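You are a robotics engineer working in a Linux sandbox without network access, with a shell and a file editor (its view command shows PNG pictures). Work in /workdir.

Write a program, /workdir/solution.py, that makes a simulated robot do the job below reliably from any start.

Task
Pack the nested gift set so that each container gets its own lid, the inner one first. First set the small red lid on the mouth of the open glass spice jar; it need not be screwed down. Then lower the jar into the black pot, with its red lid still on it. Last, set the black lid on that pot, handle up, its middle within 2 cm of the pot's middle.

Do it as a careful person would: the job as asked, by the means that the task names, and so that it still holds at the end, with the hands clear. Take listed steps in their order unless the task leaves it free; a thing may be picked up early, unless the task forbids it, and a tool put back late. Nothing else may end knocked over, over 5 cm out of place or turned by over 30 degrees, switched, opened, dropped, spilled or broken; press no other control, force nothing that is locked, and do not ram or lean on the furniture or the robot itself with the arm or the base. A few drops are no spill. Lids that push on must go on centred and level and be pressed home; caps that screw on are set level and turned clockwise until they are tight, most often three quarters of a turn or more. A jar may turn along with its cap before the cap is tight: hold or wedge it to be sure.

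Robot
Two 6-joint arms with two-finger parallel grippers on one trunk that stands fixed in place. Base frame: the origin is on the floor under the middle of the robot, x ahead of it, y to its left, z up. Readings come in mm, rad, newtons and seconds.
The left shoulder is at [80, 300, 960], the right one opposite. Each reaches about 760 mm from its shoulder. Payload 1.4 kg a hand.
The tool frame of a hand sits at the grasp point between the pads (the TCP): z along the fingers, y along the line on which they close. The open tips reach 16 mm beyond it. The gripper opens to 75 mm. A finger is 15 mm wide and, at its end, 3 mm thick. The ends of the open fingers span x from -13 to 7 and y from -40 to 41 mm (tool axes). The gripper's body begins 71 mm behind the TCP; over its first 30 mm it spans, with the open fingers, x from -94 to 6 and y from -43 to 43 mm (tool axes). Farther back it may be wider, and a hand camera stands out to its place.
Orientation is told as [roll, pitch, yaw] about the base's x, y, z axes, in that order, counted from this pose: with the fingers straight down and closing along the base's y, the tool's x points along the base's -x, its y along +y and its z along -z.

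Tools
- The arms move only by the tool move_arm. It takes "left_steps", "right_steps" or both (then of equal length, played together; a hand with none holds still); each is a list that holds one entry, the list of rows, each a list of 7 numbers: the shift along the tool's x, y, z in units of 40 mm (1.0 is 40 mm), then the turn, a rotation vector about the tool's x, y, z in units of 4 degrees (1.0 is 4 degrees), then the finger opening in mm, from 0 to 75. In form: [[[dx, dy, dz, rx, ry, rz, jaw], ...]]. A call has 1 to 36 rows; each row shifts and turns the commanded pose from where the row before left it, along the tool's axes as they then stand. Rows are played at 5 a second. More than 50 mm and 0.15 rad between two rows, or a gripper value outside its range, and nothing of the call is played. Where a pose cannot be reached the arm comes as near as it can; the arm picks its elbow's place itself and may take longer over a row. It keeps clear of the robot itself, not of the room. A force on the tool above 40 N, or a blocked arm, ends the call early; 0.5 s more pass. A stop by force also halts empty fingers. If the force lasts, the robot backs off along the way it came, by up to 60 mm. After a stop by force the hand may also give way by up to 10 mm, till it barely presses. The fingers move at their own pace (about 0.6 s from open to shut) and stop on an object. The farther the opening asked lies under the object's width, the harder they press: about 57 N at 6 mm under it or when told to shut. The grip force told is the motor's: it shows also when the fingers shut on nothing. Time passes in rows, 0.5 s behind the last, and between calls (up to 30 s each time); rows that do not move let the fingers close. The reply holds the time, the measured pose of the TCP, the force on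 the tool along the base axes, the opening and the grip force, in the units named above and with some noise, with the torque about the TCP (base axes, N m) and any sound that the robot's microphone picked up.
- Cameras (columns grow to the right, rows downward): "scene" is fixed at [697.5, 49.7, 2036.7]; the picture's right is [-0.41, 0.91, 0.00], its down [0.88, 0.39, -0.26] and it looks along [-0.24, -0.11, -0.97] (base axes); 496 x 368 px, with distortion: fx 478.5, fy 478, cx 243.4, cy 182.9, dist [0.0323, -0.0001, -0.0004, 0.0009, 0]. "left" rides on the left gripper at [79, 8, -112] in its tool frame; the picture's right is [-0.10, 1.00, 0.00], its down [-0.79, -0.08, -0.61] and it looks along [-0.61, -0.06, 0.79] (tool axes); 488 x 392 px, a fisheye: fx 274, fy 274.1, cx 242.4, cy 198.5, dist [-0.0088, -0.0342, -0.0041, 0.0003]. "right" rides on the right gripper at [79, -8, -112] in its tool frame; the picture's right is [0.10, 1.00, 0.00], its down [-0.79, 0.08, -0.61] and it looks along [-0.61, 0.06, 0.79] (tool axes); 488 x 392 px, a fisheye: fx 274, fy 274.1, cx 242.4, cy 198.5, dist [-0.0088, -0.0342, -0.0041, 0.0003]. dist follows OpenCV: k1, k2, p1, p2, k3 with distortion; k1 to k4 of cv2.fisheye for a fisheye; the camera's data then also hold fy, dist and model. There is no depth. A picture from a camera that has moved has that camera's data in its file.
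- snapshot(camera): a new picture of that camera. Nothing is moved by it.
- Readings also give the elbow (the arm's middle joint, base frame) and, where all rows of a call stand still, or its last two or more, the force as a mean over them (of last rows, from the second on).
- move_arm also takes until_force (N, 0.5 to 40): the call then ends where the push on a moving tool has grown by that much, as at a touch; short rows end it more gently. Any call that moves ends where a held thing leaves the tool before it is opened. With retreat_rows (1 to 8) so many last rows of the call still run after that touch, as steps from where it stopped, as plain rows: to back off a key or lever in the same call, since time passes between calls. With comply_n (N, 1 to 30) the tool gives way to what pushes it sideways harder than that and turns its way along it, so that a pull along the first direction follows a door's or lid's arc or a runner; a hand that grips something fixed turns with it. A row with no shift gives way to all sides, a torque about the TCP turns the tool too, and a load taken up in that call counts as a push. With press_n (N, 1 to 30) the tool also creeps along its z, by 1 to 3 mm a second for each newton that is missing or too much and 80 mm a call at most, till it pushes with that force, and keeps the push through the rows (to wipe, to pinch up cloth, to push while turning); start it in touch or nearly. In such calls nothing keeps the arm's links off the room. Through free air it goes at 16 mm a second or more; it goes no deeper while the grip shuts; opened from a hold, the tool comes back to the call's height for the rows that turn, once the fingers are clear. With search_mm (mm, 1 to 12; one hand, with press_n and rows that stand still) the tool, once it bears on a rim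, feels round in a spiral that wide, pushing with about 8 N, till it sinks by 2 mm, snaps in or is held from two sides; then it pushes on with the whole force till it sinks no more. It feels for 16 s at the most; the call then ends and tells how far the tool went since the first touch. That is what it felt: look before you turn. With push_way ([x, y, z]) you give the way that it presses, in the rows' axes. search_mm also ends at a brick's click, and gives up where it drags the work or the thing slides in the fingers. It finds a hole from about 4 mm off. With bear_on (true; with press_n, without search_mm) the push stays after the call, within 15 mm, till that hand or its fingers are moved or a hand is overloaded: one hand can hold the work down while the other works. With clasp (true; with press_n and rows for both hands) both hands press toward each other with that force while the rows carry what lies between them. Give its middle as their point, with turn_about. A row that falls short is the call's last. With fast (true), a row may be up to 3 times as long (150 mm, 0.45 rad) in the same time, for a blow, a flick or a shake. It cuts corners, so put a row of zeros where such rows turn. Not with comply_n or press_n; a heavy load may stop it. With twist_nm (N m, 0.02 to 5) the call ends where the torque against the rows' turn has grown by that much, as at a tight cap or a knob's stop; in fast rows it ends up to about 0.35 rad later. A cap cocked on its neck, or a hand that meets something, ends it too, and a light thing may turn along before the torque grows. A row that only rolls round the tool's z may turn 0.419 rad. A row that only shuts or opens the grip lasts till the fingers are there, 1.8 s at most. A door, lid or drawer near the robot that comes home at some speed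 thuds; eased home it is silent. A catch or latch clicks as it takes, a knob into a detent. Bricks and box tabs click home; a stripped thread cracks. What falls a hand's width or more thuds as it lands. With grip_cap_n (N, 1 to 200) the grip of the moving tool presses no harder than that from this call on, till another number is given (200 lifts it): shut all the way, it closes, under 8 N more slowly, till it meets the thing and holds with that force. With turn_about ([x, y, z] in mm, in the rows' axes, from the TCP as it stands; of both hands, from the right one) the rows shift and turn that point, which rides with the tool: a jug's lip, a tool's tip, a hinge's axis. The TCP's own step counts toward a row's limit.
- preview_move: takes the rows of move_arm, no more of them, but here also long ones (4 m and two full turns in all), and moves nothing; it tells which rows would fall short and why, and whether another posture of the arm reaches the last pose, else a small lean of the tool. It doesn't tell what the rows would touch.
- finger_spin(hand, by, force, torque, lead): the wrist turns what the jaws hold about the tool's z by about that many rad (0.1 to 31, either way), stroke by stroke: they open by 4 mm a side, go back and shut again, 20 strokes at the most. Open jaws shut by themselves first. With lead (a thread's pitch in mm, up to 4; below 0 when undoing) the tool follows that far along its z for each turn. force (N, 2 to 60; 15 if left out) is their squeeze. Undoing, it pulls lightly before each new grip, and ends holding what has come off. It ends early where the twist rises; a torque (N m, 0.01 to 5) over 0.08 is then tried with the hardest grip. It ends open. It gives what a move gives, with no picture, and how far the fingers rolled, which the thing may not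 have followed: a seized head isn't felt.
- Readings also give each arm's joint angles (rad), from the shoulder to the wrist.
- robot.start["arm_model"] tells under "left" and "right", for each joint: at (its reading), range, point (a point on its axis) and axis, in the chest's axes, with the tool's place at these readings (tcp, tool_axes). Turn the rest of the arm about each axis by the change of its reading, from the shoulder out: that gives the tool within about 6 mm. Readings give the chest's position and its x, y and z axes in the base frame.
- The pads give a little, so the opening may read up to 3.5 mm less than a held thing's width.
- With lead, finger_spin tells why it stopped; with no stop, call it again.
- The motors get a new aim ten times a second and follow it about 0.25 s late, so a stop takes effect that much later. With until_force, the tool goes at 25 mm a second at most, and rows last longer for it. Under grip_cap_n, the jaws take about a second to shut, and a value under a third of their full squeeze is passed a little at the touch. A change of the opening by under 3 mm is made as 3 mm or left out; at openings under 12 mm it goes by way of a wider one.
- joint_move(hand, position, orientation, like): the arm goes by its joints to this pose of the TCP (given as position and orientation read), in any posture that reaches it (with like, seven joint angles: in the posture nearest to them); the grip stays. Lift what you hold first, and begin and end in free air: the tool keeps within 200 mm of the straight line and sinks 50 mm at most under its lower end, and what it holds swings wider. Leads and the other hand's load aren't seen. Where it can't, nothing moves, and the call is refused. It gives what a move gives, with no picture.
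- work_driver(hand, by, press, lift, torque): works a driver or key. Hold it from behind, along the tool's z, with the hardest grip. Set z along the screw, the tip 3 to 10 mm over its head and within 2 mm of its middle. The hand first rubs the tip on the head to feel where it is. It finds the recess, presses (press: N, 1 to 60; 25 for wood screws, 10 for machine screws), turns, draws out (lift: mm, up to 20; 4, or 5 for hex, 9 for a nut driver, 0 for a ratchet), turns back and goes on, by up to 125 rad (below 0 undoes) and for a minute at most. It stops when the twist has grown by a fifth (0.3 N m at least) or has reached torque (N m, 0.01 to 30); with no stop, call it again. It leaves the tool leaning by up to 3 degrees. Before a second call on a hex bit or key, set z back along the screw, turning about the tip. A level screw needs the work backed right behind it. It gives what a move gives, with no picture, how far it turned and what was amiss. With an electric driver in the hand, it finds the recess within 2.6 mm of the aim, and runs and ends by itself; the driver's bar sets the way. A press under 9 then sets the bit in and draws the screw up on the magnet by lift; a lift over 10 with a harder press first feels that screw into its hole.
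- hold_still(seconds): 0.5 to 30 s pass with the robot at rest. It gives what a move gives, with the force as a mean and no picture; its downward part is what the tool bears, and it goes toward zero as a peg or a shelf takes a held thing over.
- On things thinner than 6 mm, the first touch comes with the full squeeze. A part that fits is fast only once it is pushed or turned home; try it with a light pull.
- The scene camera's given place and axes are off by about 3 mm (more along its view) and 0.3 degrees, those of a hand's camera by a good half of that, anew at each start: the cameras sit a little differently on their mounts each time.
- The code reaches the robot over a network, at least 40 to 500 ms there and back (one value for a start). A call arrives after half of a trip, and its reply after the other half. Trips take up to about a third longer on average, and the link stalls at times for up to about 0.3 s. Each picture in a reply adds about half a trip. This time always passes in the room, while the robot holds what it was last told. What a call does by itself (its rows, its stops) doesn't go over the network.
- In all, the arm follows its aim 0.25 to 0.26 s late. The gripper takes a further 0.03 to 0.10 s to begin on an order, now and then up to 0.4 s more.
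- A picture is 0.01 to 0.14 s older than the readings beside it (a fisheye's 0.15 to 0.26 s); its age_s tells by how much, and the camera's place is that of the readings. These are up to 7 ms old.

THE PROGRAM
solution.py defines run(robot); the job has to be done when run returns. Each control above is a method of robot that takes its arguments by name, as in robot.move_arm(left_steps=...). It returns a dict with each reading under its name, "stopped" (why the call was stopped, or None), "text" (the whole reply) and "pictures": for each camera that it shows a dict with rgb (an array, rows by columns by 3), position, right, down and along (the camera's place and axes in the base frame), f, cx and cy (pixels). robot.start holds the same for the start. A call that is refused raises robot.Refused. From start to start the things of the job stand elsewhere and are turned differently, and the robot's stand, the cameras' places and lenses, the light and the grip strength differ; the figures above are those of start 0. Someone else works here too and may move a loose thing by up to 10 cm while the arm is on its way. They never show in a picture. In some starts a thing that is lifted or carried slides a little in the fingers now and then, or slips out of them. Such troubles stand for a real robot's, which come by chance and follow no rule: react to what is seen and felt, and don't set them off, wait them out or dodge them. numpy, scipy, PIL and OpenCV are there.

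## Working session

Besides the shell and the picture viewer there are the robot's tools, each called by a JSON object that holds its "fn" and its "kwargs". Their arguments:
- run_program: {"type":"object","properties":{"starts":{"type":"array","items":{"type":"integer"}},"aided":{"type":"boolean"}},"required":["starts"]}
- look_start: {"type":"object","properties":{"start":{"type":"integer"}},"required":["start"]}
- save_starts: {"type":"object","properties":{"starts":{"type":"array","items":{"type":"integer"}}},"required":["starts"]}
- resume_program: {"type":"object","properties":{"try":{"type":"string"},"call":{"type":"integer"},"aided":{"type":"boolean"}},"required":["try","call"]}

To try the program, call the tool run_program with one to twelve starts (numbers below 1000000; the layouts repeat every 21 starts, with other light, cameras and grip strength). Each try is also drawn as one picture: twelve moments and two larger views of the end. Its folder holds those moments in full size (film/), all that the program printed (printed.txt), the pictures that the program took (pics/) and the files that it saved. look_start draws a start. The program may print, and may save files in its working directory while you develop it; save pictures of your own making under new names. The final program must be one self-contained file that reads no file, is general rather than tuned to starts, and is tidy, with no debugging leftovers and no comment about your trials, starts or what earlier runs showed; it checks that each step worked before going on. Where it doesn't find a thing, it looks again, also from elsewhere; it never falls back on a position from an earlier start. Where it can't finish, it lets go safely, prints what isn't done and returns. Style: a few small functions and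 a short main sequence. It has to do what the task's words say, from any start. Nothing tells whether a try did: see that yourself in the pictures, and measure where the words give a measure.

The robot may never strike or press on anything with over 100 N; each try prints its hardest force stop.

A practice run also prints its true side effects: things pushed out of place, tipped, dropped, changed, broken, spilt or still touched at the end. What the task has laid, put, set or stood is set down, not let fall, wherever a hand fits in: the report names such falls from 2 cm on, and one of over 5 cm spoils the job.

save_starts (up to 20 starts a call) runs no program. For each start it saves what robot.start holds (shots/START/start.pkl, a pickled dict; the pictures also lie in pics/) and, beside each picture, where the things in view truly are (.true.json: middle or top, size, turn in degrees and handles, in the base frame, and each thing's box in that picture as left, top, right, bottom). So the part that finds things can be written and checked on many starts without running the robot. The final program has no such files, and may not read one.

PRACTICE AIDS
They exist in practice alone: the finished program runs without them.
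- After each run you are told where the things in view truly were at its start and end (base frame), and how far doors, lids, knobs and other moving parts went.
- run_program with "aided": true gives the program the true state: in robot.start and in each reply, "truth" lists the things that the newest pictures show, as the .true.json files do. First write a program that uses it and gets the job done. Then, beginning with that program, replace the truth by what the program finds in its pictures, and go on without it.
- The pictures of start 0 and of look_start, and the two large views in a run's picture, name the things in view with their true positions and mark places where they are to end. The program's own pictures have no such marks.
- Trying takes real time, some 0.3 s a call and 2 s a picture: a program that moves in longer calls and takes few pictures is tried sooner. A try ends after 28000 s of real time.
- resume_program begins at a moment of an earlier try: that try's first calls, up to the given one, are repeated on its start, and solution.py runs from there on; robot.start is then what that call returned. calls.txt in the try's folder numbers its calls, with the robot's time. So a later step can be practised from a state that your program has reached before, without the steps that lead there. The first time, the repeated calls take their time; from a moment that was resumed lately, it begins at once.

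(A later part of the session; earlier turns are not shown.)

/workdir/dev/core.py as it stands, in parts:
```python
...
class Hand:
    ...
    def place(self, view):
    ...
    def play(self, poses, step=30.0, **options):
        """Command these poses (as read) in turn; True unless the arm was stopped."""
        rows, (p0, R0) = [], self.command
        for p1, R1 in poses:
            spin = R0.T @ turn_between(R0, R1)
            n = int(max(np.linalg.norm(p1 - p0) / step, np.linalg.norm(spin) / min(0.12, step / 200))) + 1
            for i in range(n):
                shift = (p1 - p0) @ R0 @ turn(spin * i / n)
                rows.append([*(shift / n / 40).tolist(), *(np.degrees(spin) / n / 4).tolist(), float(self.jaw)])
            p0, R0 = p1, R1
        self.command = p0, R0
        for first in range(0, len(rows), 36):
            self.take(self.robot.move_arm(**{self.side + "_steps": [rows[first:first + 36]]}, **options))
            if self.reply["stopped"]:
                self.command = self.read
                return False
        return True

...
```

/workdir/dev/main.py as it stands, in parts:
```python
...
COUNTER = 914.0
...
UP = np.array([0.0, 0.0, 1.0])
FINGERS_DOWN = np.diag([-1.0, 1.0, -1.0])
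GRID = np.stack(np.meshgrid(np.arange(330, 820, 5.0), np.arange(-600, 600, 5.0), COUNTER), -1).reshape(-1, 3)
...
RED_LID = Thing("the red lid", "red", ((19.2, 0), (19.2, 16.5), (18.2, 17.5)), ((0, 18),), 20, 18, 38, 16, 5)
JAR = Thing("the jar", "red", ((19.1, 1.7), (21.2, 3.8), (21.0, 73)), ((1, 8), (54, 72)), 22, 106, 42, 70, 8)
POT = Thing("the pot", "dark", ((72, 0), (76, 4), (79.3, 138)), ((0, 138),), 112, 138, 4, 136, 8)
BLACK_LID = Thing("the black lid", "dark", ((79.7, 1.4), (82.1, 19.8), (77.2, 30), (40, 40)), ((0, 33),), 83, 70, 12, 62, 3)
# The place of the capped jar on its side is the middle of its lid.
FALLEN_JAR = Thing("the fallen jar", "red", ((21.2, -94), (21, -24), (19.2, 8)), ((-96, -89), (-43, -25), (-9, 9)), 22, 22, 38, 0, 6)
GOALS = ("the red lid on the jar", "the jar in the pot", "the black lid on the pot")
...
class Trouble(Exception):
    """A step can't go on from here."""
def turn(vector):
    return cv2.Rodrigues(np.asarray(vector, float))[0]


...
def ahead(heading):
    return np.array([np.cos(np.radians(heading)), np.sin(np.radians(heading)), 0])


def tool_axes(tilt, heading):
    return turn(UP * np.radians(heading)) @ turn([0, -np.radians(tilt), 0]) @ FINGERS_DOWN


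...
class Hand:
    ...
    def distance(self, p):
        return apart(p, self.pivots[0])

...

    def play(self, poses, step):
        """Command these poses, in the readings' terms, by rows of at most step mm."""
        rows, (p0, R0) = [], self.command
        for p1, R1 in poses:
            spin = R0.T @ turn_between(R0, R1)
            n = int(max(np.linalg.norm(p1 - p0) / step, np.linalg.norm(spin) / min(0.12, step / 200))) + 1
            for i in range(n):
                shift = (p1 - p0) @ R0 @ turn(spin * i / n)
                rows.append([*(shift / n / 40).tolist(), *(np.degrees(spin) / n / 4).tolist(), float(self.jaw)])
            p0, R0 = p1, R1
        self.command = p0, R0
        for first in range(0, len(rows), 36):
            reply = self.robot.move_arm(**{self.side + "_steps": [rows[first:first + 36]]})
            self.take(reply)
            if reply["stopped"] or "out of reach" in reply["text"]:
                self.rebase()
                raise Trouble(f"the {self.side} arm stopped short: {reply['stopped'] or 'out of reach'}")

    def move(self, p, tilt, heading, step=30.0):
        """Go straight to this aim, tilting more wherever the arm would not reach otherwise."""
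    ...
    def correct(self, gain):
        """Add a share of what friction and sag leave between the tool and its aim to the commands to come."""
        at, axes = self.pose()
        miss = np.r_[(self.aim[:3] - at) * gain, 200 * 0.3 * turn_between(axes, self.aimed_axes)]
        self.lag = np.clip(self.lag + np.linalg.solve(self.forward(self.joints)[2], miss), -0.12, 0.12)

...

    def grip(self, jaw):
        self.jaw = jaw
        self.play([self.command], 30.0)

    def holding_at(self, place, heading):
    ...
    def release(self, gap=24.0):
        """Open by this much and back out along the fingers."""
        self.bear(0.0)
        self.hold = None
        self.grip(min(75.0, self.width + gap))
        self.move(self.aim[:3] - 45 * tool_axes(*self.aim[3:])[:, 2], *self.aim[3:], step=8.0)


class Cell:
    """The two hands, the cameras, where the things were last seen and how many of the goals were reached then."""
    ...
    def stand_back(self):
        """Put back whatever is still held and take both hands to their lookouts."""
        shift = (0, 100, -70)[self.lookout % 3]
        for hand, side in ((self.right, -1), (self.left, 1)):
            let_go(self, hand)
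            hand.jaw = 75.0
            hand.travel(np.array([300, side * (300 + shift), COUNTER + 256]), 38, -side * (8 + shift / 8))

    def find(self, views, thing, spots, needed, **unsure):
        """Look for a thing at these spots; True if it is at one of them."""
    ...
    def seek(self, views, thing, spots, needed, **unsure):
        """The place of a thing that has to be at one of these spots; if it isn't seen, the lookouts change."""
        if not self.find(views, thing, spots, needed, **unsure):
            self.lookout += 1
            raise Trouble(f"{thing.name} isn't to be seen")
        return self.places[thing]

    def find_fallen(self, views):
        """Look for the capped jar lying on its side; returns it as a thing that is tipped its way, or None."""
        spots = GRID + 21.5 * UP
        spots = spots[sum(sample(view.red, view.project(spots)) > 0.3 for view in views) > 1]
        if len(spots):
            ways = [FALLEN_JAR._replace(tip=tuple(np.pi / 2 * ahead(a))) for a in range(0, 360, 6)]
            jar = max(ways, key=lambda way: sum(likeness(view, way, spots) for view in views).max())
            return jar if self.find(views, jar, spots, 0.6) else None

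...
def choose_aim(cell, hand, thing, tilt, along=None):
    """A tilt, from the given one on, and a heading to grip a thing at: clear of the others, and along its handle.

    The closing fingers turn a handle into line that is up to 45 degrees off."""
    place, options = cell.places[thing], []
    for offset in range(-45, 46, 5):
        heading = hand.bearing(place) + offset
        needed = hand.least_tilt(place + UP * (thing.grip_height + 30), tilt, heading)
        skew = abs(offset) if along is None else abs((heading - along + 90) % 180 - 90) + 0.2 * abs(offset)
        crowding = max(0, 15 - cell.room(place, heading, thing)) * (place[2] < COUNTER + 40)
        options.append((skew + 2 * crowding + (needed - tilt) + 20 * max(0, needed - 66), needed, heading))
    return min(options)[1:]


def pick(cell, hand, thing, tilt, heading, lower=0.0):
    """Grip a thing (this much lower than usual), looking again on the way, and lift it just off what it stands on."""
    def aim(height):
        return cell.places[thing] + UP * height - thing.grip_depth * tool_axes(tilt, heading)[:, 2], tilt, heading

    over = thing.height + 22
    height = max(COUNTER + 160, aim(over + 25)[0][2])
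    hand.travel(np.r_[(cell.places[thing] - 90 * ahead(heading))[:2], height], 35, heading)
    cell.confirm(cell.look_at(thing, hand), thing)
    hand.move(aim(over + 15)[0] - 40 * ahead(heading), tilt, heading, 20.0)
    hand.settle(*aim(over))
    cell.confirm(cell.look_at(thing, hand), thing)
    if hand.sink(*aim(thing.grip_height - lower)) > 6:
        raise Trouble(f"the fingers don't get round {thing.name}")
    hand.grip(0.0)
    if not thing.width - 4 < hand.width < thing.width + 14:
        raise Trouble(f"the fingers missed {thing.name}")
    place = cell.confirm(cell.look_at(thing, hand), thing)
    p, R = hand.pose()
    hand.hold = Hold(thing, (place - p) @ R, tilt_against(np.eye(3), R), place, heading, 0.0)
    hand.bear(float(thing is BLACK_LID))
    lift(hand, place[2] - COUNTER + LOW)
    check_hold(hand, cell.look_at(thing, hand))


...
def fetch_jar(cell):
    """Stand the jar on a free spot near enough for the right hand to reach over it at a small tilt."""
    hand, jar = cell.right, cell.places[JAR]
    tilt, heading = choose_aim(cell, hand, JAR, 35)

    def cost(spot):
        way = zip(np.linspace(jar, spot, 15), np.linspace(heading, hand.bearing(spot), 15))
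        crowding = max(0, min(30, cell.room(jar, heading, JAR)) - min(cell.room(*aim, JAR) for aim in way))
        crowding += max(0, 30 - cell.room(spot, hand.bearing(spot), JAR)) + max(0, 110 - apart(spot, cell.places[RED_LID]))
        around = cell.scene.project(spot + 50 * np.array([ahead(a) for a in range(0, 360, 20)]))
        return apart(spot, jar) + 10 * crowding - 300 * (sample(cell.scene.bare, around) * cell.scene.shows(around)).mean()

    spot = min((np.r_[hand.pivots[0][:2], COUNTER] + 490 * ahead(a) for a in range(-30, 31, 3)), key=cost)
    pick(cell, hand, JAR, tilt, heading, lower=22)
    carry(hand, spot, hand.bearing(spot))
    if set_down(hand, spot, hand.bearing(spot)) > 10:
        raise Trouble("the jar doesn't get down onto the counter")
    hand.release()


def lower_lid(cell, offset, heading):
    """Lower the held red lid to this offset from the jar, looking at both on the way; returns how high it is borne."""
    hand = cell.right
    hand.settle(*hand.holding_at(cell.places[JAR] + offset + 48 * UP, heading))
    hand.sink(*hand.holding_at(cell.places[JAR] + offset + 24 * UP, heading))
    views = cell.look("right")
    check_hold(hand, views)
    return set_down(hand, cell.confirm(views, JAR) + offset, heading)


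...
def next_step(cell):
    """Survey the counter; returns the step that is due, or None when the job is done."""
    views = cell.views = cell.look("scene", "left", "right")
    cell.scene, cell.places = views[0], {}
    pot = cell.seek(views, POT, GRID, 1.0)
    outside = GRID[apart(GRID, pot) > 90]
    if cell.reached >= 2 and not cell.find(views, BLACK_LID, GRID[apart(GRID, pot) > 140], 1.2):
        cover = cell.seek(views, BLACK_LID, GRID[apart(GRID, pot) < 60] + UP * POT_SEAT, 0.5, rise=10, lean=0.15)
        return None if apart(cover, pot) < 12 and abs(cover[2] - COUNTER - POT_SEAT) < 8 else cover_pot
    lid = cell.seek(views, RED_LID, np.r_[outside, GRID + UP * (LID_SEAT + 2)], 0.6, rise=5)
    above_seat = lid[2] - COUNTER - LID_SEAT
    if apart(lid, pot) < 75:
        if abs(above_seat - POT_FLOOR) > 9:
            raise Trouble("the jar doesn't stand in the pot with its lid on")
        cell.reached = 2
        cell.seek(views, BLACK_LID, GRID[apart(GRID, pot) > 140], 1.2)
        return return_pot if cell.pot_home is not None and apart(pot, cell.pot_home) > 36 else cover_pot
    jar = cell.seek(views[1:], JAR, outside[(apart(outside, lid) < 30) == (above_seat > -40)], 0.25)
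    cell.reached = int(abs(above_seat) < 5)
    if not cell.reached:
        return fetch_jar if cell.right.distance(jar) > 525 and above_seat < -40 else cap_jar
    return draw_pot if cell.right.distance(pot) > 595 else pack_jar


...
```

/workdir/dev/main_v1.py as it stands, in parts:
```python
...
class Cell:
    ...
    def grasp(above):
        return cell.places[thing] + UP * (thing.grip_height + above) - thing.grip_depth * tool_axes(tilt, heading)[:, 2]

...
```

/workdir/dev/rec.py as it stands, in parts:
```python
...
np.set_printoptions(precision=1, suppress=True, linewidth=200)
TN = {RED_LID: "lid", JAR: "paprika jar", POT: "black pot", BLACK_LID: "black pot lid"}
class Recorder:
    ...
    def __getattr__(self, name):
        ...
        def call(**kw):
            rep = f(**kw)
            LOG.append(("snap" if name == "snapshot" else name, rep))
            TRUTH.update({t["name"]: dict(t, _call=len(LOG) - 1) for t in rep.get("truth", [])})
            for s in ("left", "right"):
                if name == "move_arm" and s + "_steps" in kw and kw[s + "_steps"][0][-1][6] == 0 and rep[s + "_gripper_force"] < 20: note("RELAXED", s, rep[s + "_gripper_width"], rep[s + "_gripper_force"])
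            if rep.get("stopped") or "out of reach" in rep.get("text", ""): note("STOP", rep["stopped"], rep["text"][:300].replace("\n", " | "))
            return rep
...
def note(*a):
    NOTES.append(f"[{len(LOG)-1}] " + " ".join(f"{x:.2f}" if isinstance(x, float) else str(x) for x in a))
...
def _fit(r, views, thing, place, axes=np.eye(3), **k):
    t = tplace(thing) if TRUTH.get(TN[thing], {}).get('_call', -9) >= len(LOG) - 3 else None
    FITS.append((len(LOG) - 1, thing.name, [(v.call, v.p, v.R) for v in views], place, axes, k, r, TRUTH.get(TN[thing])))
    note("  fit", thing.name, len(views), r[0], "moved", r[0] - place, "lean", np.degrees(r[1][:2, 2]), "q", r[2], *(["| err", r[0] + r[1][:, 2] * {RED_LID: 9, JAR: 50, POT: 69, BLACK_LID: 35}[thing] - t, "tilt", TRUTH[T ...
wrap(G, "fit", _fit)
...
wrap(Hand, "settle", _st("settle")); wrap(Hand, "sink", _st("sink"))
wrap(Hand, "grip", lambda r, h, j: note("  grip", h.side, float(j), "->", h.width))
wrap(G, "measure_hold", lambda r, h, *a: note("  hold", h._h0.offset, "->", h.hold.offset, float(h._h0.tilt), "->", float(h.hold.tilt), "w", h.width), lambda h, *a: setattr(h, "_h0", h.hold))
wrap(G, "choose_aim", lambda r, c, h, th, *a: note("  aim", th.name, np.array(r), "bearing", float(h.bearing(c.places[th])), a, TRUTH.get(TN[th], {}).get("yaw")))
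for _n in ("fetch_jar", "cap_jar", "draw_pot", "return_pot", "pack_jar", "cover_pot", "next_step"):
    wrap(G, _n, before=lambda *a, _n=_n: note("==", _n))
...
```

```bash
cd /workdir && python - <<'E'
s=open('/workdir/dev/main.py').read()
def rep(a,b):
    global s
    assert s.count(a)==1,(s.count(a),a)
    s=s.replace(a,b)
rep("(-9, 9)), 22, 22, 38, 0, 6)","(-9, 9)), 97, 22, 38, 0, 6)")
rep('''    def find_fallen(self, views):
        """Look for the capped jar lying on its side; returns it as a thing that is tipped its way, or None."""
        spots = GRID + 21.5 * UP
        spots = spots[sum''','''    def find_fallen(self, views, spots):
        """Look for the capped jar lying on its side; returns it as a thing that is tipped its way, or None."""
        spots = spots[sum''')
rep("self.find(views, jar, spots, 0.6)","self.find(views, jar, spots, 0.8)")
rep('''    def play(self, poses, step):''','''    def play(self, poses, step, **options):''')
rep('''[rows[first:first + 36]]})''','''[rows[first:first + 36]]}, **options)''')
rep('''    def grip(self, jaw):
        self.jaw = jaw
        self.play([self.command], 30.0)
''','''    def grip(self, jaw, force=200.0):
        self.jaw = jaw
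        self.play([self.command] * (1 if force > 8 else 10), 30.0, grip_cap_n=force)
''')
rep('''        options.append((skew + 2 * crowding + (needed - tilt) + 20 * max(0, needed - 66), needed, heading))
''','''        camera = place[2] + thing.grip_height + (tool_axes(needed, heading) @ CAMERA_CORNER)[2]
        options.append((skew + 2 * crowding + (needed - tilt) + 10 * max(0, COUNTER + 15 - camera), needed, heading))
''')
rep('''FINGERS_DOWN = ''','''CAMERA_CORNER = np.array([94.0, 0.0, -110.0])
FINGERS_DOWN = ''')
rep('''def pick(cell, hand, thing, tilt, heading, lower=0.0):
    """Grip a thing (this much lower than usual), looking again on the way, and lift it just off what it stands on."""
''','''def grasp(cell, hand, thing, tilt, heading, lower=0.0, force=200.0):
    """Grip a thing (this much lower than usual, and no harder than this), looking again on the way to it."""
''')
rep('''    hand.grip(0.0)
    if not thing.width - 4 < hand.width < thing.width + 14:
        raise Trouble(f"the fingers missed {thing.name}")
''','''    hand.grip(0.0, force)
    if not thing.width - 4 < hand.width < thing.width + 14:
        raise Trouble(f"the fingers missed {thing.name}")


def pick(cell, hand, thing, tilt, heading, lower=0.0):
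    """Grip a thing and lift it just off what it stands on."""
    grasp(cell, hand, thing, tilt, heading, lower)
''')
rep("tilt, heading, lower=22)","tilt, heading, lower=22 * (tilt < 63))")
rep('''def lower_lid(''','''def raise_jar(cell, jar):
    """Pinch the fallen jar lightly by its lid and swing it up about the edge of its bottom."""
    hand, axis = cell.right, turn(jar.tip)[:, 2]
    tilt, heading = choose_aim(cell, hand, jar, 30, np.degrees(np.arctan2(axis[1], axis[0])))
    grasp(cell, hand, jar, tilt, heading, force=2.0)
    axis = ahead(heading) * np.sign(ahead(heading) @ axis)
    arm = jar.span * axis + jar.height * UP
    edge = hand.aim[:3] - arm
    for angle in np.radians(range(10, 101, 10)):
        hand.correct(0.5)
        hand.move(edge + turn(angle * np.cross(axis, UP)) @ arm, tilt, heading, 5.0)
    hand.release()


def lower_lid(''')
rep('''    lid = cell.seek(views, RED_LID,''','''    if cell.reached and (fallen := cell.find_fallen(views, outside + FALLEN_JAR.height * UP)):
        return lambda cell: raise_jar(cell, fallen)
    lid = cell.seek(views, RED_LID,''')
rep('''    if not cell.reached:
        return fetch_jar if cell.right.distance(jar) > 525 and above_seat < -40 else cap_jar
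''','''    if above_seat < 5 and cell.right.distance(jar) > (560 if cell.reached else 525):
        return fetch_jar
    if not cell.reached:
        return cap_jar
''')
open('/workdir/dev/main.py','w').write(s)
r=open('/workdir/dev/rec.py').read()
r=r.replace('TN = {RED_LID: "lid", JAR: "paprika jar", POT: "black pot", BLACK_LID: "black pot lid"}','''class _N(dict):
    def __missing__(self, k): return "lid"
TN = _N({RED_LID: "lid", JAR: "paprika jar", POT: "black pot", BLACK_LID: "black pot lid"})''')
r=r.replace("BLACK_LID: 35}[thing]","BLACK_LID: 35}.get(thing, 0)").replace('lambda r, h, j: note("  grip"','lambda r, h, j, *a: note("  grip"').replace('"fetch_jar", "cap_jar"','"fetch_jar", "raise_jar", "cap_jar"')
r=r.replace('and rep[s + "_gripper_force"] < 20:','and rep[s + "_gripper_force"] < 2:')
open('/workdir/dev/rec.py','w').write(r)
E
python - <<'E'
import numpy as np
for t in (30,45,55,62,66,70): 
    a=np.radians(t); print(t,112*np.cos(a)-79*np.sin(a)-14.5, 110*np.cos(a)-94*np.sin(a))
E
cat > dev/x2.py <<'E'

def run(robot):
    cell = Cell(robot); cell.reached = 1
    for i in range(3):
        try:
            cell.stand_back()
            step = next_step(cell)
            if step.__name__ != "<lambda>": return print(step.__name__)
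            step(cell)
        except Trouble as t:
            print(t)
E
cat dev/main.py dev/x2.py dev/rec.py > solution.py; tail -1 runs/021_start66/calls.txt
```

```text
30 42.99484522385715 48.262794416288266
45 8.834523779156072 11.313708498984766
55 -14.972450627513183 -13.90688416455015
62 -31.67204480383544 -31.35520182229113
66 -41.115587129275845 -41.13224228006645
70 -50.429460989611854 -50.708890588051815
243 322.6 s snapshot
```

```bash
cd /workdir; cat dev/main.py
```

```text
"""Pack the gift set: the red lid on the spice jar, the jar in the pot, the black lid on the pot.

Lengths are in mm. A thing's place is the middle of its bottom. A hand's aim is the position of
its TCP, its tilt (fingers forward of straight down) and its heading, both in degrees.
"""
from collections import namedtuple

import cv2
import numpy as np
from scipy.ndimage import map_coordinates
from scipy.optimize import least_squares
from scipy.spatial.transform import Rotation as Rot

COUNTER = 914.0
CLEAR = COUNTER + 225
LID_SEAT, LID_DEPTH, POT_FLOOR, POT_SEAT = 88.0, 12.0, 6.0, 132.0
LOW, HIGH = 16.0, 163.0
UP = np.array([0.0, 0.0, 1.0])
CAMERA_CORNER = np.array([94.0, 0.0, -110.0])
FINGERS_DOWN = np.diag([-1.0, 1.0, -1.0])
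GRID = np.stack(np.meshgrid(np.arange(330, 820, 5.0), np.arange(-600, 600, 5.0), COUNTER), -1).reshape(-1, 3)

# profile: (radius, height) rings; bands: the heights that have the thing's shade; span: its radius with handles;
# it is gripped at grip_height, grip_depth beyond the TCP, and is width wide there; tip: its turn from upright.
Thing = namedtuple("Thing", "name shade profile bands span height width grip_height grip_depth tip", defaults=[(0, 0, 0)])
RED_LID = Thing("the red lid", "red", ((19.2, 0), (19.2, 16.5), (18.2, 17.5)), ((0, 18),), 20, 18, 38, 16, 5)
JAR = Thing("the jar", "red", ((19.1, 1.7), (21.2, 3.8), (21.0, 73)), ((1, 8), (54, 72)), 22, 106, 42, 70, 8)
POT = Thing("the pot", "dark", ((72, 0), (76, 4), (79.3, 138)), ((0, 138),), 112, 138, 4, 136, 8)
BLACK_LID = Thing("the black lid", "dark", ((79.7, 1.4), (82.1, 19.8), (77.2, 30), (40, 40)), ((0, 33),), 83, 70, 12, 62, 3)
# The place of the capped jar on its side is the middle of its lid.
FALLEN_JAR = Thing("the fallen jar", "red", ((21.2, -94), (21, -24), (19.2, 8)), ((-96, -89), (-43, -25), (-9, 9)), 97, 22, 38, 0, 6)
GOALS = ("the red lid on the jar", "the jar in the pot", "the black lid on the pot")

# offset: the thing's place in the tool's frame; tilt: the hand's, with the thing upright;
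# origin, heading: where and how it was picked up; height: how high it is carried.
Hold = namedtuple("Hold", "thing offset tilt origin heading height")


class Trouble(Exception):
    """A step can't go on from here."""


def turn(vector):
    return cv2.Rodrigues(np.asarray(vector, float))[0]


def turn_between(start, end):
    return cv2.Rodrigues(end @ start.T)[0].ravel()


def ahead(heading):
    return np.array([np.cos(np.radians(heading)), np.sin(np.radians(heading)), 0])


def tool_axes(tilt, heading):
    return turn(UP * np.radians(heading)) @ turn([0, -np.radians(tilt), 0]) @ FINGERS_DOWN


def tilt_against(axes, tool):
    """The tilt of a tool with these axes, counted from the axis of a thing with those."""
    up = axes[:, 2] @ tool
    return np.degrees(np.arctan2(-up[0], -up[2]))


def apart(a, b):
    return np.linalg.norm((a - b)[..., :2], axis=-1)


def blur(image, sigma):
    return cv2.GaussianBlur(image, (0, 0), sigma)


def sample(image, px):
    return map_coordinates(image, [px[..., 1], px[..., 0]], order=1, mode="nearest")


# ---------------------------------------------------------------- seeing

class View:
    """A picture, its camera, and maps of what is red, dark and bare counter in it."""

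    def __init__(self, picture):
        rgb = picture["rgb"].astype(np.float32)
        self.p = np.array(picture["position"], float)
        self.R = Rot.from_matrix(np.array([picture[k] for k in ("right", "down", "along")]).T).as_matrix()
        self.f = np.array([picture["f"], picture.get("fy", picture["f"])])
        self.c = np.array([picture["cx"], picture["cy"]])
        self.k = np.array(picture.get("dist", np.zeros(5)), float)
        self.fisheye = picture.get("model") == "fisheye"
        self.size = np.array(rgb.shape[1::-1])
        grey, smooth = rgb.mean(2), blur(rgb, 2.5) + 4
        speckled = blur(np.abs(blur(grey, 0.8) - blur(grey, 2.5)), 4) / smooth.mean(2) > 0.035
        warm = np.log(smooth[..., 0] / smooth[..., 2])
        likely = speckled & (warm < 0.7) & (smooth.mean(2) > 70)
        stone = np.median(smooth[likely] if likely.any() else smooth.reshape(-1, 3), axis=0)
        self.red = (rgb / stone) @ np.float32([1.17, -2.0, 0.8])
        self.light = (rgb / stone).mean(2)
        self.dark = np.clip(0.7 - self.light, 0, 0.55)
        other = (blur(self.light, 2.5) < 0.5) | (np.abs(warm - np.log(stone[0] / stone[2])) > 0.3) | (blur(self.red, 1.5) > 0.2)
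        other = cv2.morphologyEx(other.astype(np.uint8), cv2.MORPH_OPEN, np.ones((5, 5), np.uint8))
        self.bare = 1 - cv2.dilate(other, np.ones((7, 7), np.uint8)).astype(np.float32)

    def bend(self, a):
        return a * np.polyval([*self.k[::-1], 1], a * a)

    def project(self, points, pose=None):
        p, R = pose or (self.p, self.R)
        q = (points - p) @ R
        if self.fisheye:
            r = np.hypot(q[..., 0], q[..., 1]) + 1e-9
            a = np.arctan2(r, q[..., 2])
            uv = q[..., :2] * (np.where(a < 1.35, self.bend(a), a) / r)[..., None]
        else:
            uv = q[..., :2] / np.maximum(q[..., 2:], 1.0)
            r2 = np.minimum((uv**2).sum(-1, keepdims=True), 2.0)
            k1, k2, p1, p2, k3 = self.k
            uv = uv * (1 + r2 * (k1 + r2 * (k2 + r2 * k3)) + 2 * (uv @ [p2, p1])[..., None]) + r2 * [p2, p1]
        return uv * self.f + self.c

    def shows(self, px):
        inside = ((px > 1) & (px < self.size - 2)).all(-1)
        return inside & (np.linalg.norm(px - self.c, axis=-1) < 0.92 * self.f[0]) if self.fisheye else inside

    def rays(self, px):
        """The directions in which a fisheye's pixels look."""
        uv = (px - self.c) / self.f
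        r = np.linalg.norm(uv, axis=-1, keepdims=True) + 1e-9
        angles = np.linspace(0, 1.35, 200)
        a = np.interp(r, self.bend(angles), angles)
        return np.concatenate([uv * np.sin(a) / r, np.cos(a)], -1) @ self.R.T


def speckle(light, bare, fine):
    g = np.log(np.maximum(light, 0) + 0.15)
    g = (blur(g, fine) - blur(g * bare, 4) / (blur(bare, 4) + 1e-3)) * bare
    return g / (np.sqrt(blur(g * g, 12)) + 0.02)


def counter_matches(view, scene, reach):
    """Spots of the counter's pattern, as the scene camera places them, and their pixels in a hand's view."""
    w, h = view.size // 2
    px = np.stack(np.meshgrid(np.arange(w), np.arange(h)), -1) * 2 + 0.5
    rays = view.rays(px)
    ground = view.p + rays * (COUNTER - view.p[2]) / np.minimum(rays[..., 2:], -1e-3)
    uv = scene.project(ground)
    known = (sample(scene.bare, uv) * scene.shows(uv) * (rays[..., 2] < -0.2)).astype(np.float32)
    expected = speckle(sample(scene.light, uv), known, 0.7)
    seen = np.pad(speckle(sample(view.light, px), sample(view.bare, px), 1.0), reach)
    found = []
    for y in range(9, h - 9, 7):
        for x in range(14, w - 14, 10):
            patch = np.s_[y - 9:y + 10, x - 14:x + 15]
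            if known[patch].mean() < 0.75:
                continue
            window = seen[y - 9:y + 10 + 2 * reach, x - 14:x + 15 + 2 * reach]
            score = cv2.matchTemplate(window, expected[patch], cv2.TM_CCOEFF_NORMED)
            _, best, _, (i, j) = cv2.minMaxLoc(score)
            if best > 0.5 and 0 < min(i, j) and max(i, j) < 2 * reach:
                sides = np.array([[score[j, i - 1], score[j - 1, i]], [score[j, i + 1], score[j + 1, i]]])
                peak = [i, j] + 0.5 * (sides[0] - sides[1]) / (sides.sum(0) - 2 * best - 1e-6)
                found.append([*ground[y, x], *(px[y, x] + 2 * (peak - reach))])
    return np.reshape(found, (-1, 5))


def consensus(error, slope, spread, tolerance):
    """The largest set of matches that one plausible change of the parameters explains."""
    rng = np.random.default_rng(0)
    best = np.zeros(len(error), bool)
    for _ in range(300):
        three = rng.choice(len(error), 3, replace=False)
        A = slope[three].reshape(6, -1)
        change = spread @ A.T @ np.linalg.solve(A @ spread @ A.T + np.eye(6), -error[three].ravel())
        agree = np.linalg.norm(error + slope @ change, axis=1) < tolerance
        if agree.sum() > best.sum():
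            best = agree
    return best


def likeness(view, thing, spots):
    """For each spot, how well the thing's shade fills the outline that it would have there, and ends at it."""
    image = np.clip(view.red / 0.45 if thing.shade == "red" else (blur(view.dark, 1) - 0.1) / 0.25, 0, 1)
    axis, sight = turn(thing.tip)[:, 2], view.p - spots
    side = np.cross(axis, sight) * (sight @ axis + 1e-9)[:, None]
    side /= np.linalg.norm(side, axis=1, keepdims=True)
    frame = np.stack([np.cross(side, axis), side, np.broadcast_to(axis, side.shape)], 1)
    a, radius = np.radians([-90, -65, -35, 0, 35, 65, 90]), max(thing.profile)[0]
    scores = []
    for low, high in thing.bands:
        gap = 4 + radius / 20
        lift, seen = min(gap, (high - low) / 2.5), []
        for r, lo, hi in ((radius - gap, low + lift, high - lift), (radius + gap, low - lift, high + lift)):
            ring = np.r_[np.c_[r * np.cos(a), r * np.sin(a), lo + 0 * a], np.c_[-r * np.cos(a), r * np.sin(a), hi + 0 * a],
                         [[0, r, (lo + hi) / 2], [0, -r, (lo + hi) / 2]]]
            px = view.project(spots[:, None] + ring @ frame)
            seen.append(sample(image, px))
        scores.append((seen[0] * (1 - seen[1]) * view.shows(px)).mean(1))
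    return np.prod(scores, 0) ** (1 / len(scores))


def outline(view, thing, place, axes, n=90):
    """Points of a thing, in its own frame, that lie on its outline in a view, and the outward normals in the picture."""
    body = np.array([r * ahead(a) + h * UP for r, h in thing.profile for a in range(0, 360, 9)])
    q = place + body @ axes.T - view.p
    middle = q.mean(0) / np.linalg.norm(q.mean(0))
    side = np.cross(middle, view.R[:, 1] + 0.01)
    flat = q @ np.array([side, np.cross(middle, side)]).T / np.maximum(q @ middle, 1)[:, None]
    hull = cv2.convexHull(flat.astype(np.float32), returnPoints=False)[:, 0]
    hull = np.r_[hull, hull[0]]
    along = np.r_[0, np.cumsum(np.linalg.norm(np.diff(flat[hull], axis=0), axis=1))]
    points = np.stack([np.interp(np.arange(n) * along[-1] / n, along, body[hull, k]) for k in range(3)], 1)
    px = view.project(place + points @ axes.T)
    normals = (np.roll(px, -1, 0) - np.roll(px, 1, 0)) @ [[0, -1], [1, 0]]
    normals *= np.sign(((px - px.mean(0)) * normals).sum()) / (np.linalg.norm(normals, axis=1, keepdims=True) + 1e-9)
    keep = view.shows(px) & np.any([(low <= points[:, 2]) & (points[:, 2] <= high) for low, high in thing.bands], 0)
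    return points[keep], normals[keep]


def edges(view, thing, place, axes, reach):
    """Outline points, their normals, the pixels within reach where the thing's shade falls off, and whether it does."""
    points, normals = outline(view, thing, place, axes)
    if not len(points):
        return points, normals, normals, np.zeros(0, bool)
    px, steps = view.project(place + points @ axes.T), np.arange(-reach, reach + 0.01, 0.25)
    image, rays = getattr(view, thing.shade), px[:, None] + normals[:, None] * steps[:, None]
    fall = sample(image, rays - 1.5 * normals[:, None]) - sample(image, rays + 1.5 * normals[:, None])
    peak = np.maximum(fall - 0.7 * fall.max(1, keepdims=True), 0) + 1e-9
    return points, normals, px + normals * (peak @ steps / peak.sum(1))[:, None], fall.max(1) > 0.13


def fit(views, thing, place, axes, rise=0.3, lean=0.002, reaches=(12, 6, 4, 2.5, 2.5)):
    """Fit a thing's outline to the views; rise (mm) and lean (rad) tell how unsure its height and its axis are.

    Returns its place, its axes and the share of the outline that lies on an edge in the best view."""
    def pose(x):
        return place + x[:3], turn([x[3], x[4], 0]) @ axes

    def miss(x):
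        at, R = pose(x)
        return np.concatenate([((view.project(at + points @ R.T) - edge) * normals).sum(1)
                               for view, (points, normals, edge, _) in zip(views, found)])

    x, spread = np.zeros(5), np.array([10, 10, rise, lean, lean])
    for reach in reaches:
        found = [edges(view, thing, *pose(x), reach) for view in views]
        good = np.concatenate([one[3] for one in found])
        if good.sum() < 8:
            return place, axes, 0.0
        scale = reach / 5
        x = least_squares(lambda x: np.r_[scale * np.arctan(miss(x)[good] / scale), x / spread], x, x_scale=spread).x
    on_edge = np.split(good & (np.abs(miss(x)) < 1.2), np.cumsum([len(one[0]) for one in found])[:-1])
    return *pose(x), max(one.sum() / max(len(one), 20) for one in on_edge)


def handle_heading(views, place):
    """The direction of the black lid's handle, an arch whose two sides show as edges."""
    s, headings = np.linspace(-26, 26, 14), np.arange(0, 180, 3)
    arch = np.array([[np.c_[s, side * y + 0 * s, 69 - s * s / 48] for y in (8, 13)] for side in (-1, 1)])
    points = np.array([place + arch @ turn(UP * np.radians(heading)).T for heading in headings])
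    light = np.array([sample(np.log(blur(view.light, 0.7) + 0.05), view.project(points)) for view in views])
    return headings[np.abs(light[:, :, :, 0] - light[:, :, :, 1]).mean((0, 2, 3)).argmax()]


# ---------------------------------------------------------------- moving

class Hand:
    """One arm. Its poses are true ones: the readings plus a bias that each look at the counter refines."""

    JOINTS = [0, 1, 3, 4, 5, 6]
    BIAS = np.array([0.015, 0.015, 0.02, 0.04, 0.04, 0.07, 5, 5, 5, 2, 2, 2])
    DRIFT = np.array([0.001, 0.001, 0.002, 0.004, 0.004, 0.004, 1, 1, 1, 0, 0, 0])
    SAG = np.array([0, 0.5, 0.5, 4, 4, 4]) * 1e-4

    def __init__(self, robot, side):
        self.robot, self.side = robot, side
        model, chest = robot.start["arm_model"][side], np.array(robot.start["chest position"])
        self.home, self.limits, self.pivots, self.axes = (np.array(model[k])[self.JOINTS] for k in ("at", "range", "point", "axis"))
        self.pivots, self.limits[2, 0] = self.pivots + chest, 0.42
        self.tool = chest + model["tcp"], Rot.from_matrix(np.array(model["tool_axes"]).T).as_matrix()
        self.bias, self.spread = np.zeros(12), np.diag(self.BIAS**2)
        self.jaw, self.hold, self.load = 75.0, None, 0.0
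        self.take(robot.start)
        self.rebase()
        camera = View(robot.start["pictures"][side])
        self.mount = (camera.p - self.read[0]) @ self.read[1], self.read[1].T @ camera.R

    def take(self, reply):
        self.read = (np.array(reply[self.side + "_position"]),
                     Rot.from_euler("xyz", reply[self.side + "_orientation"]).as_matrix() @ FINGERS_DOWN)
        self.joints = np.array(reply[self.side + "_joint angles"])[self.JOINTS]
        self.width = reply[self.side + "_gripper_width"]

    def rebase(self):
        """Go on from where the tool has got to."""
        p, R = self.pose()
        self.command, self.lag, self.aimed_axes = self.read, np.zeros(6), R
< truncated lines 297-504 >
...**unsure):
        """The place of a thing that has to be at one of these spots; if it isn't seen, the lookouts change."""
        if not self.find(views, thing, spots, needed, **unsure):
            self.lookout += 1
            raise Trouble(f"{thing.name} isn't to be seen")
        return self.places[thing]

    def find_fallen(self, views, spots):
        """Look for the capped jar lying on its side; returns it as a thing that is tipped its way, or None."""
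        spots = spots[sum(sample(view.red, view.project(spots)) > 0.3 for view in views) > 1]
        if len(spots):
            ways = [FALLEN_JAR._replace(tip=tuple(np.pi / 2 * ahead(a))) for a in range(0, 360, 6)]
            jar = max(ways, key=lambda way: sum(likeness(view, way, spots) for view in views).max())
            return jar if self.find(views, jar, spots, 0.8) else None

    def confirm(self, views, thing):
        """Refine a thing's place; it must be about where it was last seen."""
        place, _, share = fit(views, thing, self.places[thing], turn(thing.tip))
        if share < (0.3 if thing.shade == "red" else 0.45) or apart(place, self.places[thing]) > 12:
            raise Trouble(f"{thing.name} isn't where it was")
        self.places[thing] = place
        return place

    def room(self, p, heading, *moved):
        """The gap between a hand that reaches low to p and the tall things other than the moved ones."""
        trail = p - np.outer(np.linspace(0, 200, 11), ahead(heading))
        return min([apart(trail, self.places[thing]).min() - thing.span - 40
                    for thing in (POT, JAR) if thing in self.places and thing not in moved], default=np.inf)


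# ---------------------------------------------------------------- handling

def choose_aim(cell, hand, thing, tilt, along=None):
    """A tilt, from the given one on, and a heading to grip a thing at: clear of the others, and along its handle.

    The closing fingers turn a handle into line that is up to 45 degrees off."""
    place, options = cell.places[thing], []
    for offset in range(-45, 46, 5):
        heading = hand.bearing(place) + offset
        needed = hand.least_tilt(place + UP * (thing.grip_height + 30), tilt, heading)
        skew = abs(offset) if along is None else abs((heading - along + 90) % 180 - 90) + 0.2 * abs(offset)
        crowding = max(0, 15 - cell.room(place, heading, thing)) * (place[2] < COUNTER + 40)
        camera = place[2] + thing.grip_height + (tool_axes(needed, heading) @ CAMERA_CORNER)[2]
        options.append((skew + 2 * crowding + (needed - tilt) + 10 * max(0, COUNTER + 15 - camera), needed, heading))
    return min(options)[1:]


def grasp(cell, hand, thing, tilt, heading, lower=0.0, force=200.0):
    """Grip a thing (this much lower than usual, and no harder than this), looking again on the way to it."""
    def aim(height):
        return cell.places[thing] + UP * height - thing.grip_depth * tool_axes(tilt, heading)[:, 2], tilt, heading

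    over = thing.height + 22
    height = max(COUNTER + 160, aim(over + 25)[0][2])
    hand.travel(np.r_[(cell.places[thing] - 90 * ahead(heading))[:2], height], 35, heading)
    cell.confirm(cell.look_at(thing, hand), thing)
    hand.move(aim(over + 15)[0] - 40 * ahead(heading), tilt, heading, 20.0)
    hand.settle(*aim(over))
    cell.confirm(cell.look_at(thing, hand), thing)
    if hand.sink(*aim(thing.grip_height - lower)) > 6:
        raise Trouble(f"the fingers don't get round {thing.name}")
    hand.grip(0.0, force)
    if not thing.width - 4 < hand.width < thing.width + 14:
        raise Trouble(f"the fingers missed {thing.name}")


def pick(cell, hand, thing, tilt, heading, lower=0.0):
    """Grip a thing and lift it just off what it stands on."""
    grasp(cell, hand, thing, tilt, heading, lower)
    place = cell.confirm(cell.look_at(thing, hand), thing)
    p, R = hand.pose()
    hand.hold = Hold(thing, (place - p) @ R, tilt_against(np.eye(3), R), place, heading, 0.0)
    hand.bear(float(thing is BLACK_LID))
    lift(hand, place[2] - COUNTER + LOW)
    check_hold(hand, cell.look_at(thing, hand))


def measure_hold(hand, views):
    """See how the held thing lies in the fingers now; False if it isn't seen there."""
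    thing, (place, axes) = hand.hold.thing, hand.held_pose()
    spots = place - np.outer(np.arange(0, 0.45 * thing.height + 4, 2), UP)
    place = spots[sum(likeness(view, thing, spots) for view in views).argmax()]
    place, axes, share = fit(views, thing, place, axes, rise=5, lean=0.05)
    if share > 0.3:
        p, R = hand.pose()
        hand.hold = hand.hold._replace(offset=(place - p) @ R, tilt=tilt_against(axes, R))
    return share > 0.3


def check_hold(hand, views):
    if not measure_hold(hand, views) or hand.width < hand.hold.thing.width - 2.5:
        raise Trouble(f"{hand.hold.thing.name} has slipped")


def lift(hand, height, heading=None):
    """Raise the held thing, where it is, to this height over the counter, turning to the heading if one is given."""
    hand.hold = hand.hold._replace(height=height)
    place = np.r_[hand.held_pose()[0][:2], COUNTER + height]
    hand.settle(*hand.holding_at(place, hand.aim[4] if heading is None else heading), step=10.0)


def carry(hand, place, heading):
    """Take the held thing over a place, at the height that it was lifted to."""
    hand.settle(*hand.holding_at(np.r_[place[:2], COUNTER + hand.hold.height], heading))


def set_down(hand, place, heading):
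    """Lower the held thing onto a place; returns how far above that it is borne (about -8 if nothing bears it)."""
    return hand.sink(*hand.holding_at(place - 9 * UP, heading)) - 9


def let_go(cell, hand):
    """After trouble, put down what a hand still holds (where it came from, if it is up high) and open the hand."""
    if hand.hold and hand.width > 5:
        thing, _, _, origin, heading, height = hand.hold
        measure_hold(hand, cell.look(hand.side))
        if height > origin[2] - COUNTER + LOW:
            lift(hand, height)
            carry(hand, origin, hand.bearing(origin))
            hand.settle(*hand.holding_at(origin + 2 * LOW * UP, heading))
            set_down(hand, origin, heading)
        elif hand.width > thing.width - 2.5:
            set_down(hand, np.r_[hand.held_pose()[0][:2], origin[2]], hand.aim[4])
    if hand.jaw == 0:
        hand.release()


# ---------------------------------------------------------------- the job

def fetch_jar(cell):
    """Stand the jar on a free spot near enough for the right hand to reach over it at a small tilt."""
    hand, jar = cell.right, cell.places[JAR]
    tilt, heading = choose_aim(cell, hand, JAR, 35)

    def cost(spot):
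        way = zip(np.linspace(jar, spot, 15), np.linspace(heading, hand.bearing(spot), 15))
        crowding = max(0, min(30, cell.room(jar, heading, JAR)) - min(cell.room(*aim, JAR) for aim in way))
        crowding += max(0, 30 - cell.room(spot, hand.bearing(spot), JAR)) + max(0, 110 - apart(spot, cell.places[RED_LID]))
        around = cell.scene.project(spot + 50 * np.array([ahead(a) for a in range(0, 360, 20)]))
        return apart(spot, jar) + 10 * crowding - 300 * (sample(cell.scene.bare, around) * cell.scene.shows(around)).mean()

    spot = min((np.r_[hand.pivots[0][:2], COUNTER] + 490 * ahead(a) for a in range(-30, 31, 3)), key=cost)
    pick(cell, hand, JAR, tilt, heading, lower=22 * (tilt < 63))
    carry(hand, spot, hand.bearing(spot))
    if set_down(hand, spot, hand.bearing(spot)) > 10:
        raise Trouble("the jar doesn't get down onto the counter")
    hand.release()


def raise_jar(cell, jar):
    """Pinch the fallen jar lightly by its lid and swing it up about the edge of its bottom."""
    hand, axis = cell.right, turn(jar.tip)[:, 2]
    tilt, heading = choose_aim(cell, hand, jar, 30, np.degrees(np.arctan2(axis[1], axis[0])))
    grasp(cell, hand, jar, tilt, heading, force=2.0)
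    axis = ahead(heading) * np.sign(ahead(heading) @ axis)
    arm = jar.span * axis + jar.height * UP
    edge = hand.aim[:3] - arm
    for angle in np.radians(range(10, 101, 10)):
        hand.correct(0.5)
        hand.move(edge + turn(angle * np.cross(axis, UP)) @ arm, tilt, heading, 5.0)
    hand.release()


def lower_lid(cell, offset, heading):
    """Lower the held red lid to this offset from the jar, looking at both on the way; returns how high it is borne."""
    hand = cell.right
    hand.settle(*hand.holding_at(cell.places[JAR] + offset + 48 * UP, heading))
    hand.sink(*hand.holding_at(cell.places[JAR] + offset + 24 * UP, heading))
    views = cell.look("right")
    check_hold(hand, views)
    return set_down(hand, cell.confirm(views, JAR) + offset, heading)


def cap_jar(cell):
    """Feel for the jar's rim with the red lid, then try spots around the middle till the lid sinks over the neck."""
    hand, heading = cell.right, cell.right.bearing(cell.places[JAR])
    forth, aside = ahead(heading), ahead(heading + 90)
    tilt = hand.least_tilt(cell.places[JAR] + UP * (LID_SEAT + 45), 33, heading)
    pick(cell, hand, RED_LID, *choose_aim(cell, hand, RED_LID, tilt))
    lift(hand, HIGH - 10)
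    carry(hand, cell.places[JAR] - 80 * forth, heading)
    views = cell.look("right")
    check_hold(hand, views)
    cell.confirm(views, JAR)
    error = lower_lid(cell, LID_SEAT * UP - 6 * forth, heading) - LID_DEPTH
    if abs(error) > 9:
        raise Trouble("the jar's rim isn't where it was seen")
    # A jar that is seen too low lies along the camera's line of sight, so it is seen too far as well.
    seat = LID_SEAT * UP + error * (UP - 0.6 * forth)
    for x, y in ((0, 0), (-1, 0), (1, 0), (0, 0.8), (0, -0.8), (-2, 0), (2, 0), (0, 0)):
        if abs(lower_lid(cell, seat + x * forth + y * aside, heading)) < LID_DEPTH / 2:
            return hand.release()
    raise Trouble("the red lid doesn't go on the jar")


def slide_pot(cell, goal):
    """Pinch the pot's rim at its left side and slide the pot over the counter to this place."""
    hand, pot = cell.right, cell.places[POT]
    heading = hand.bearing(pot)
    pinch = max(POT.profile)[0] * ahead(heading + 90) + UP * POT.grip_height
    tilt = max(hand.least_tilt(place + pinch + 25 * UP, 45, heading) for place in (pot, goal))
    pinch -= POT.grip_depth * tool_axes(tilt, heading)[:, 2]
    hand.jaw = 35.0
    hand.travel(pot + pinch + 60 * UP - 60 * ahead(heading), tilt, heading)
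    hand.settle(pot + pinch + 25 * UP, tilt, heading)
    pot = cell.confirm(cell.look_at(POT, hand), POT)
    if hand.sink(pot + pinch, tilt, heading) > 6:
        raise Trouble("the fingers don't get round the pot's rim")
    hand.grip(0.0)
    if hand.width < POT.width - 1:
        raise Trouble("the fingers missed the pot's rim")
    hand.move(hand.aim[:3] + goal - pot, tilt, heading, 3.0)
    hand.release()


def draw_pot(cell):
    """Bring the pot near enough for the hand to reach down into it."""
    hand, pot = cell.right, cell.places[POT]
    if cell.pot_home is None:
        cell.pot_home = pot
    slide_pot(cell, pot - (hand.distance(pot) - 568) * ahead(hand.bearing(pot)))


def return_pot(cell):
    """Push the pot back to just short of where it stood."""
    pot = cell.places[POT]
    slide_pot(cell, cell.pot_home + 15 * (pot - cell.pot_home) / apart(pot, cell.pot_home))


def pack_jar(cell):
    """Stand the jar in the pot, beyond its middle, so that the rim stays clear of the fingers and of the camera."""
    hand, heading = cell.right, cell.right.bearing(cell.places[POT])
    inside = 18 * ahead(heading) + UP * POT_FLOOR
    tilt = hand.least_tilt(cell.places[POT] + inside + UP * (JAR.grip_height + 6) - 6 * ahead(heading), 33, heading)
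    pick(cell, hand, JAR, *choose_aim(cell, hand, JAR, tilt))
    lift(hand, HIGH)
    carry(hand, cell.places[POT] - 25 * ahead(heading), heading)
    *others, own = cell.look_at(POT, hand)
    check_hold(hand, [own])
    floor = cell.confirm(others, POT) + inside
    if hand.sink(*hand.holding_at(floor + 25 * UP, heading), step=4.0) > 10 or set_down(hand, floor, heading) > 14:
        raise Trouble("the jar doesn't get down into the pot")
    hand.release(14.0)


def cover_pot(cell):
    """Take the black lid by its handle and set it on the pot."""
    hand, heading = cell.left, cell.left.bearing(cell.places[POT])
    tilt = hand.least_tilt(cell.places[POT] + UP * (POT_SEAT + BLACK_LID.grip_height + 25), 35, heading)
    along = handle_heading(cell.views, cell.places[BLACK_LID])
    pick(cell, hand, BLACK_LID, *choose_aim(cell, hand, BLACK_LID, tilt, along))
    lift(hand, HIGH + 10, hand.bearing(hand.hold.origin))
    pot = cell.places[POT]
    carry(hand, pot, heading)
    views = cell.look_at(BLACK_LID, hand)
    check_hold(hand, views)
    cell.confirm(views, POT)
    carry(hand, pot, heading)
    if set_down(hand, pot + UP * POT_SEAT, heading) > 15:
        raise Trouble("the black lid doesn't get down onto the pot")
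    hand.release()


def next_step(cell):
    """Survey the counter; returns the step that is due, or None when the job is done."""
    views = cell.views = cell.look("scene", "left", "right")
    cell.scene, cell.places = views[0], {}
    pot = cell.seek(views, POT, GRID, 1.0)
    outside = GRID[apart(GRID, pot) > 90]
    if cell.reached >= 2 and not cell.find(views, BLACK_LID, GRID[apart(GRID, pot) > 140], 1.2):
        cover = cell.seek(views, BLACK_LID, GRID[apart(GRID, pot) < 60] + UP * POT_SEAT, 0.5, rise=10, lean=0.15)
        return None if apart(cover, pot) < 12 and abs(cover[2] - COUNTER - POT_SEAT) < 8 else cover_pot
    if cell.reached and (fallen := cell.find_fallen(views, outside + FALLEN_JAR.height * UP)):
        return lambda cell: raise_jar(cell, fallen)
    lid = cell.seek(views, RED_LID, np.r_[outside, GRID + UP * (LID_SEAT + 2)], 0.6, rise=5)
    above_seat = lid[2] - COUNTER - LID_SEAT
    if apart(lid, pot) < 75:
        if abs(above_seat - POT_FLOOR) > 9:
            raise Trouble("the jar doesn't stand in the pot with its lid on")
        cell.reached = 2
        cell.seek(views, BLACK_LID, GRID[apart(GRID, pot) > 140], 1.2)
        return return_pot if cell.pot_home is not None and apart(pot, cell.pot_home) > 36 else cover_pot
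    jar = cell.seek(views[1:], JAR, outside[(apart(outside, lid) < 30) == (above_seat > -40)], 0.25)
    cell.reached = int(abs(above_seat) < 5)
    if above_seat < 5 and cell.right.distance(jar) > (560 if cell.reached else 525):
        return fetch_jar
    if not cell.reached:
        return cap_jar
    return draw_pot if cell.right.distance(pot) > 595 else pack_jar


def run(robot):
    cell = Cell(robot)
    for steps_left in range(14, -1, -1):
        try:
            cell.stand_back()
            step = next_step(cell)
            if step is None:
                return
            if steps_left:
                step(cell)
        except (Trouble, robot.Refused) as trouble:
            print(f"Trouble: {trouble}.")
        if cell.lookout > 6:
            break
    print("Not done:", ", ".join(GOALS[cell.reached:]))
```

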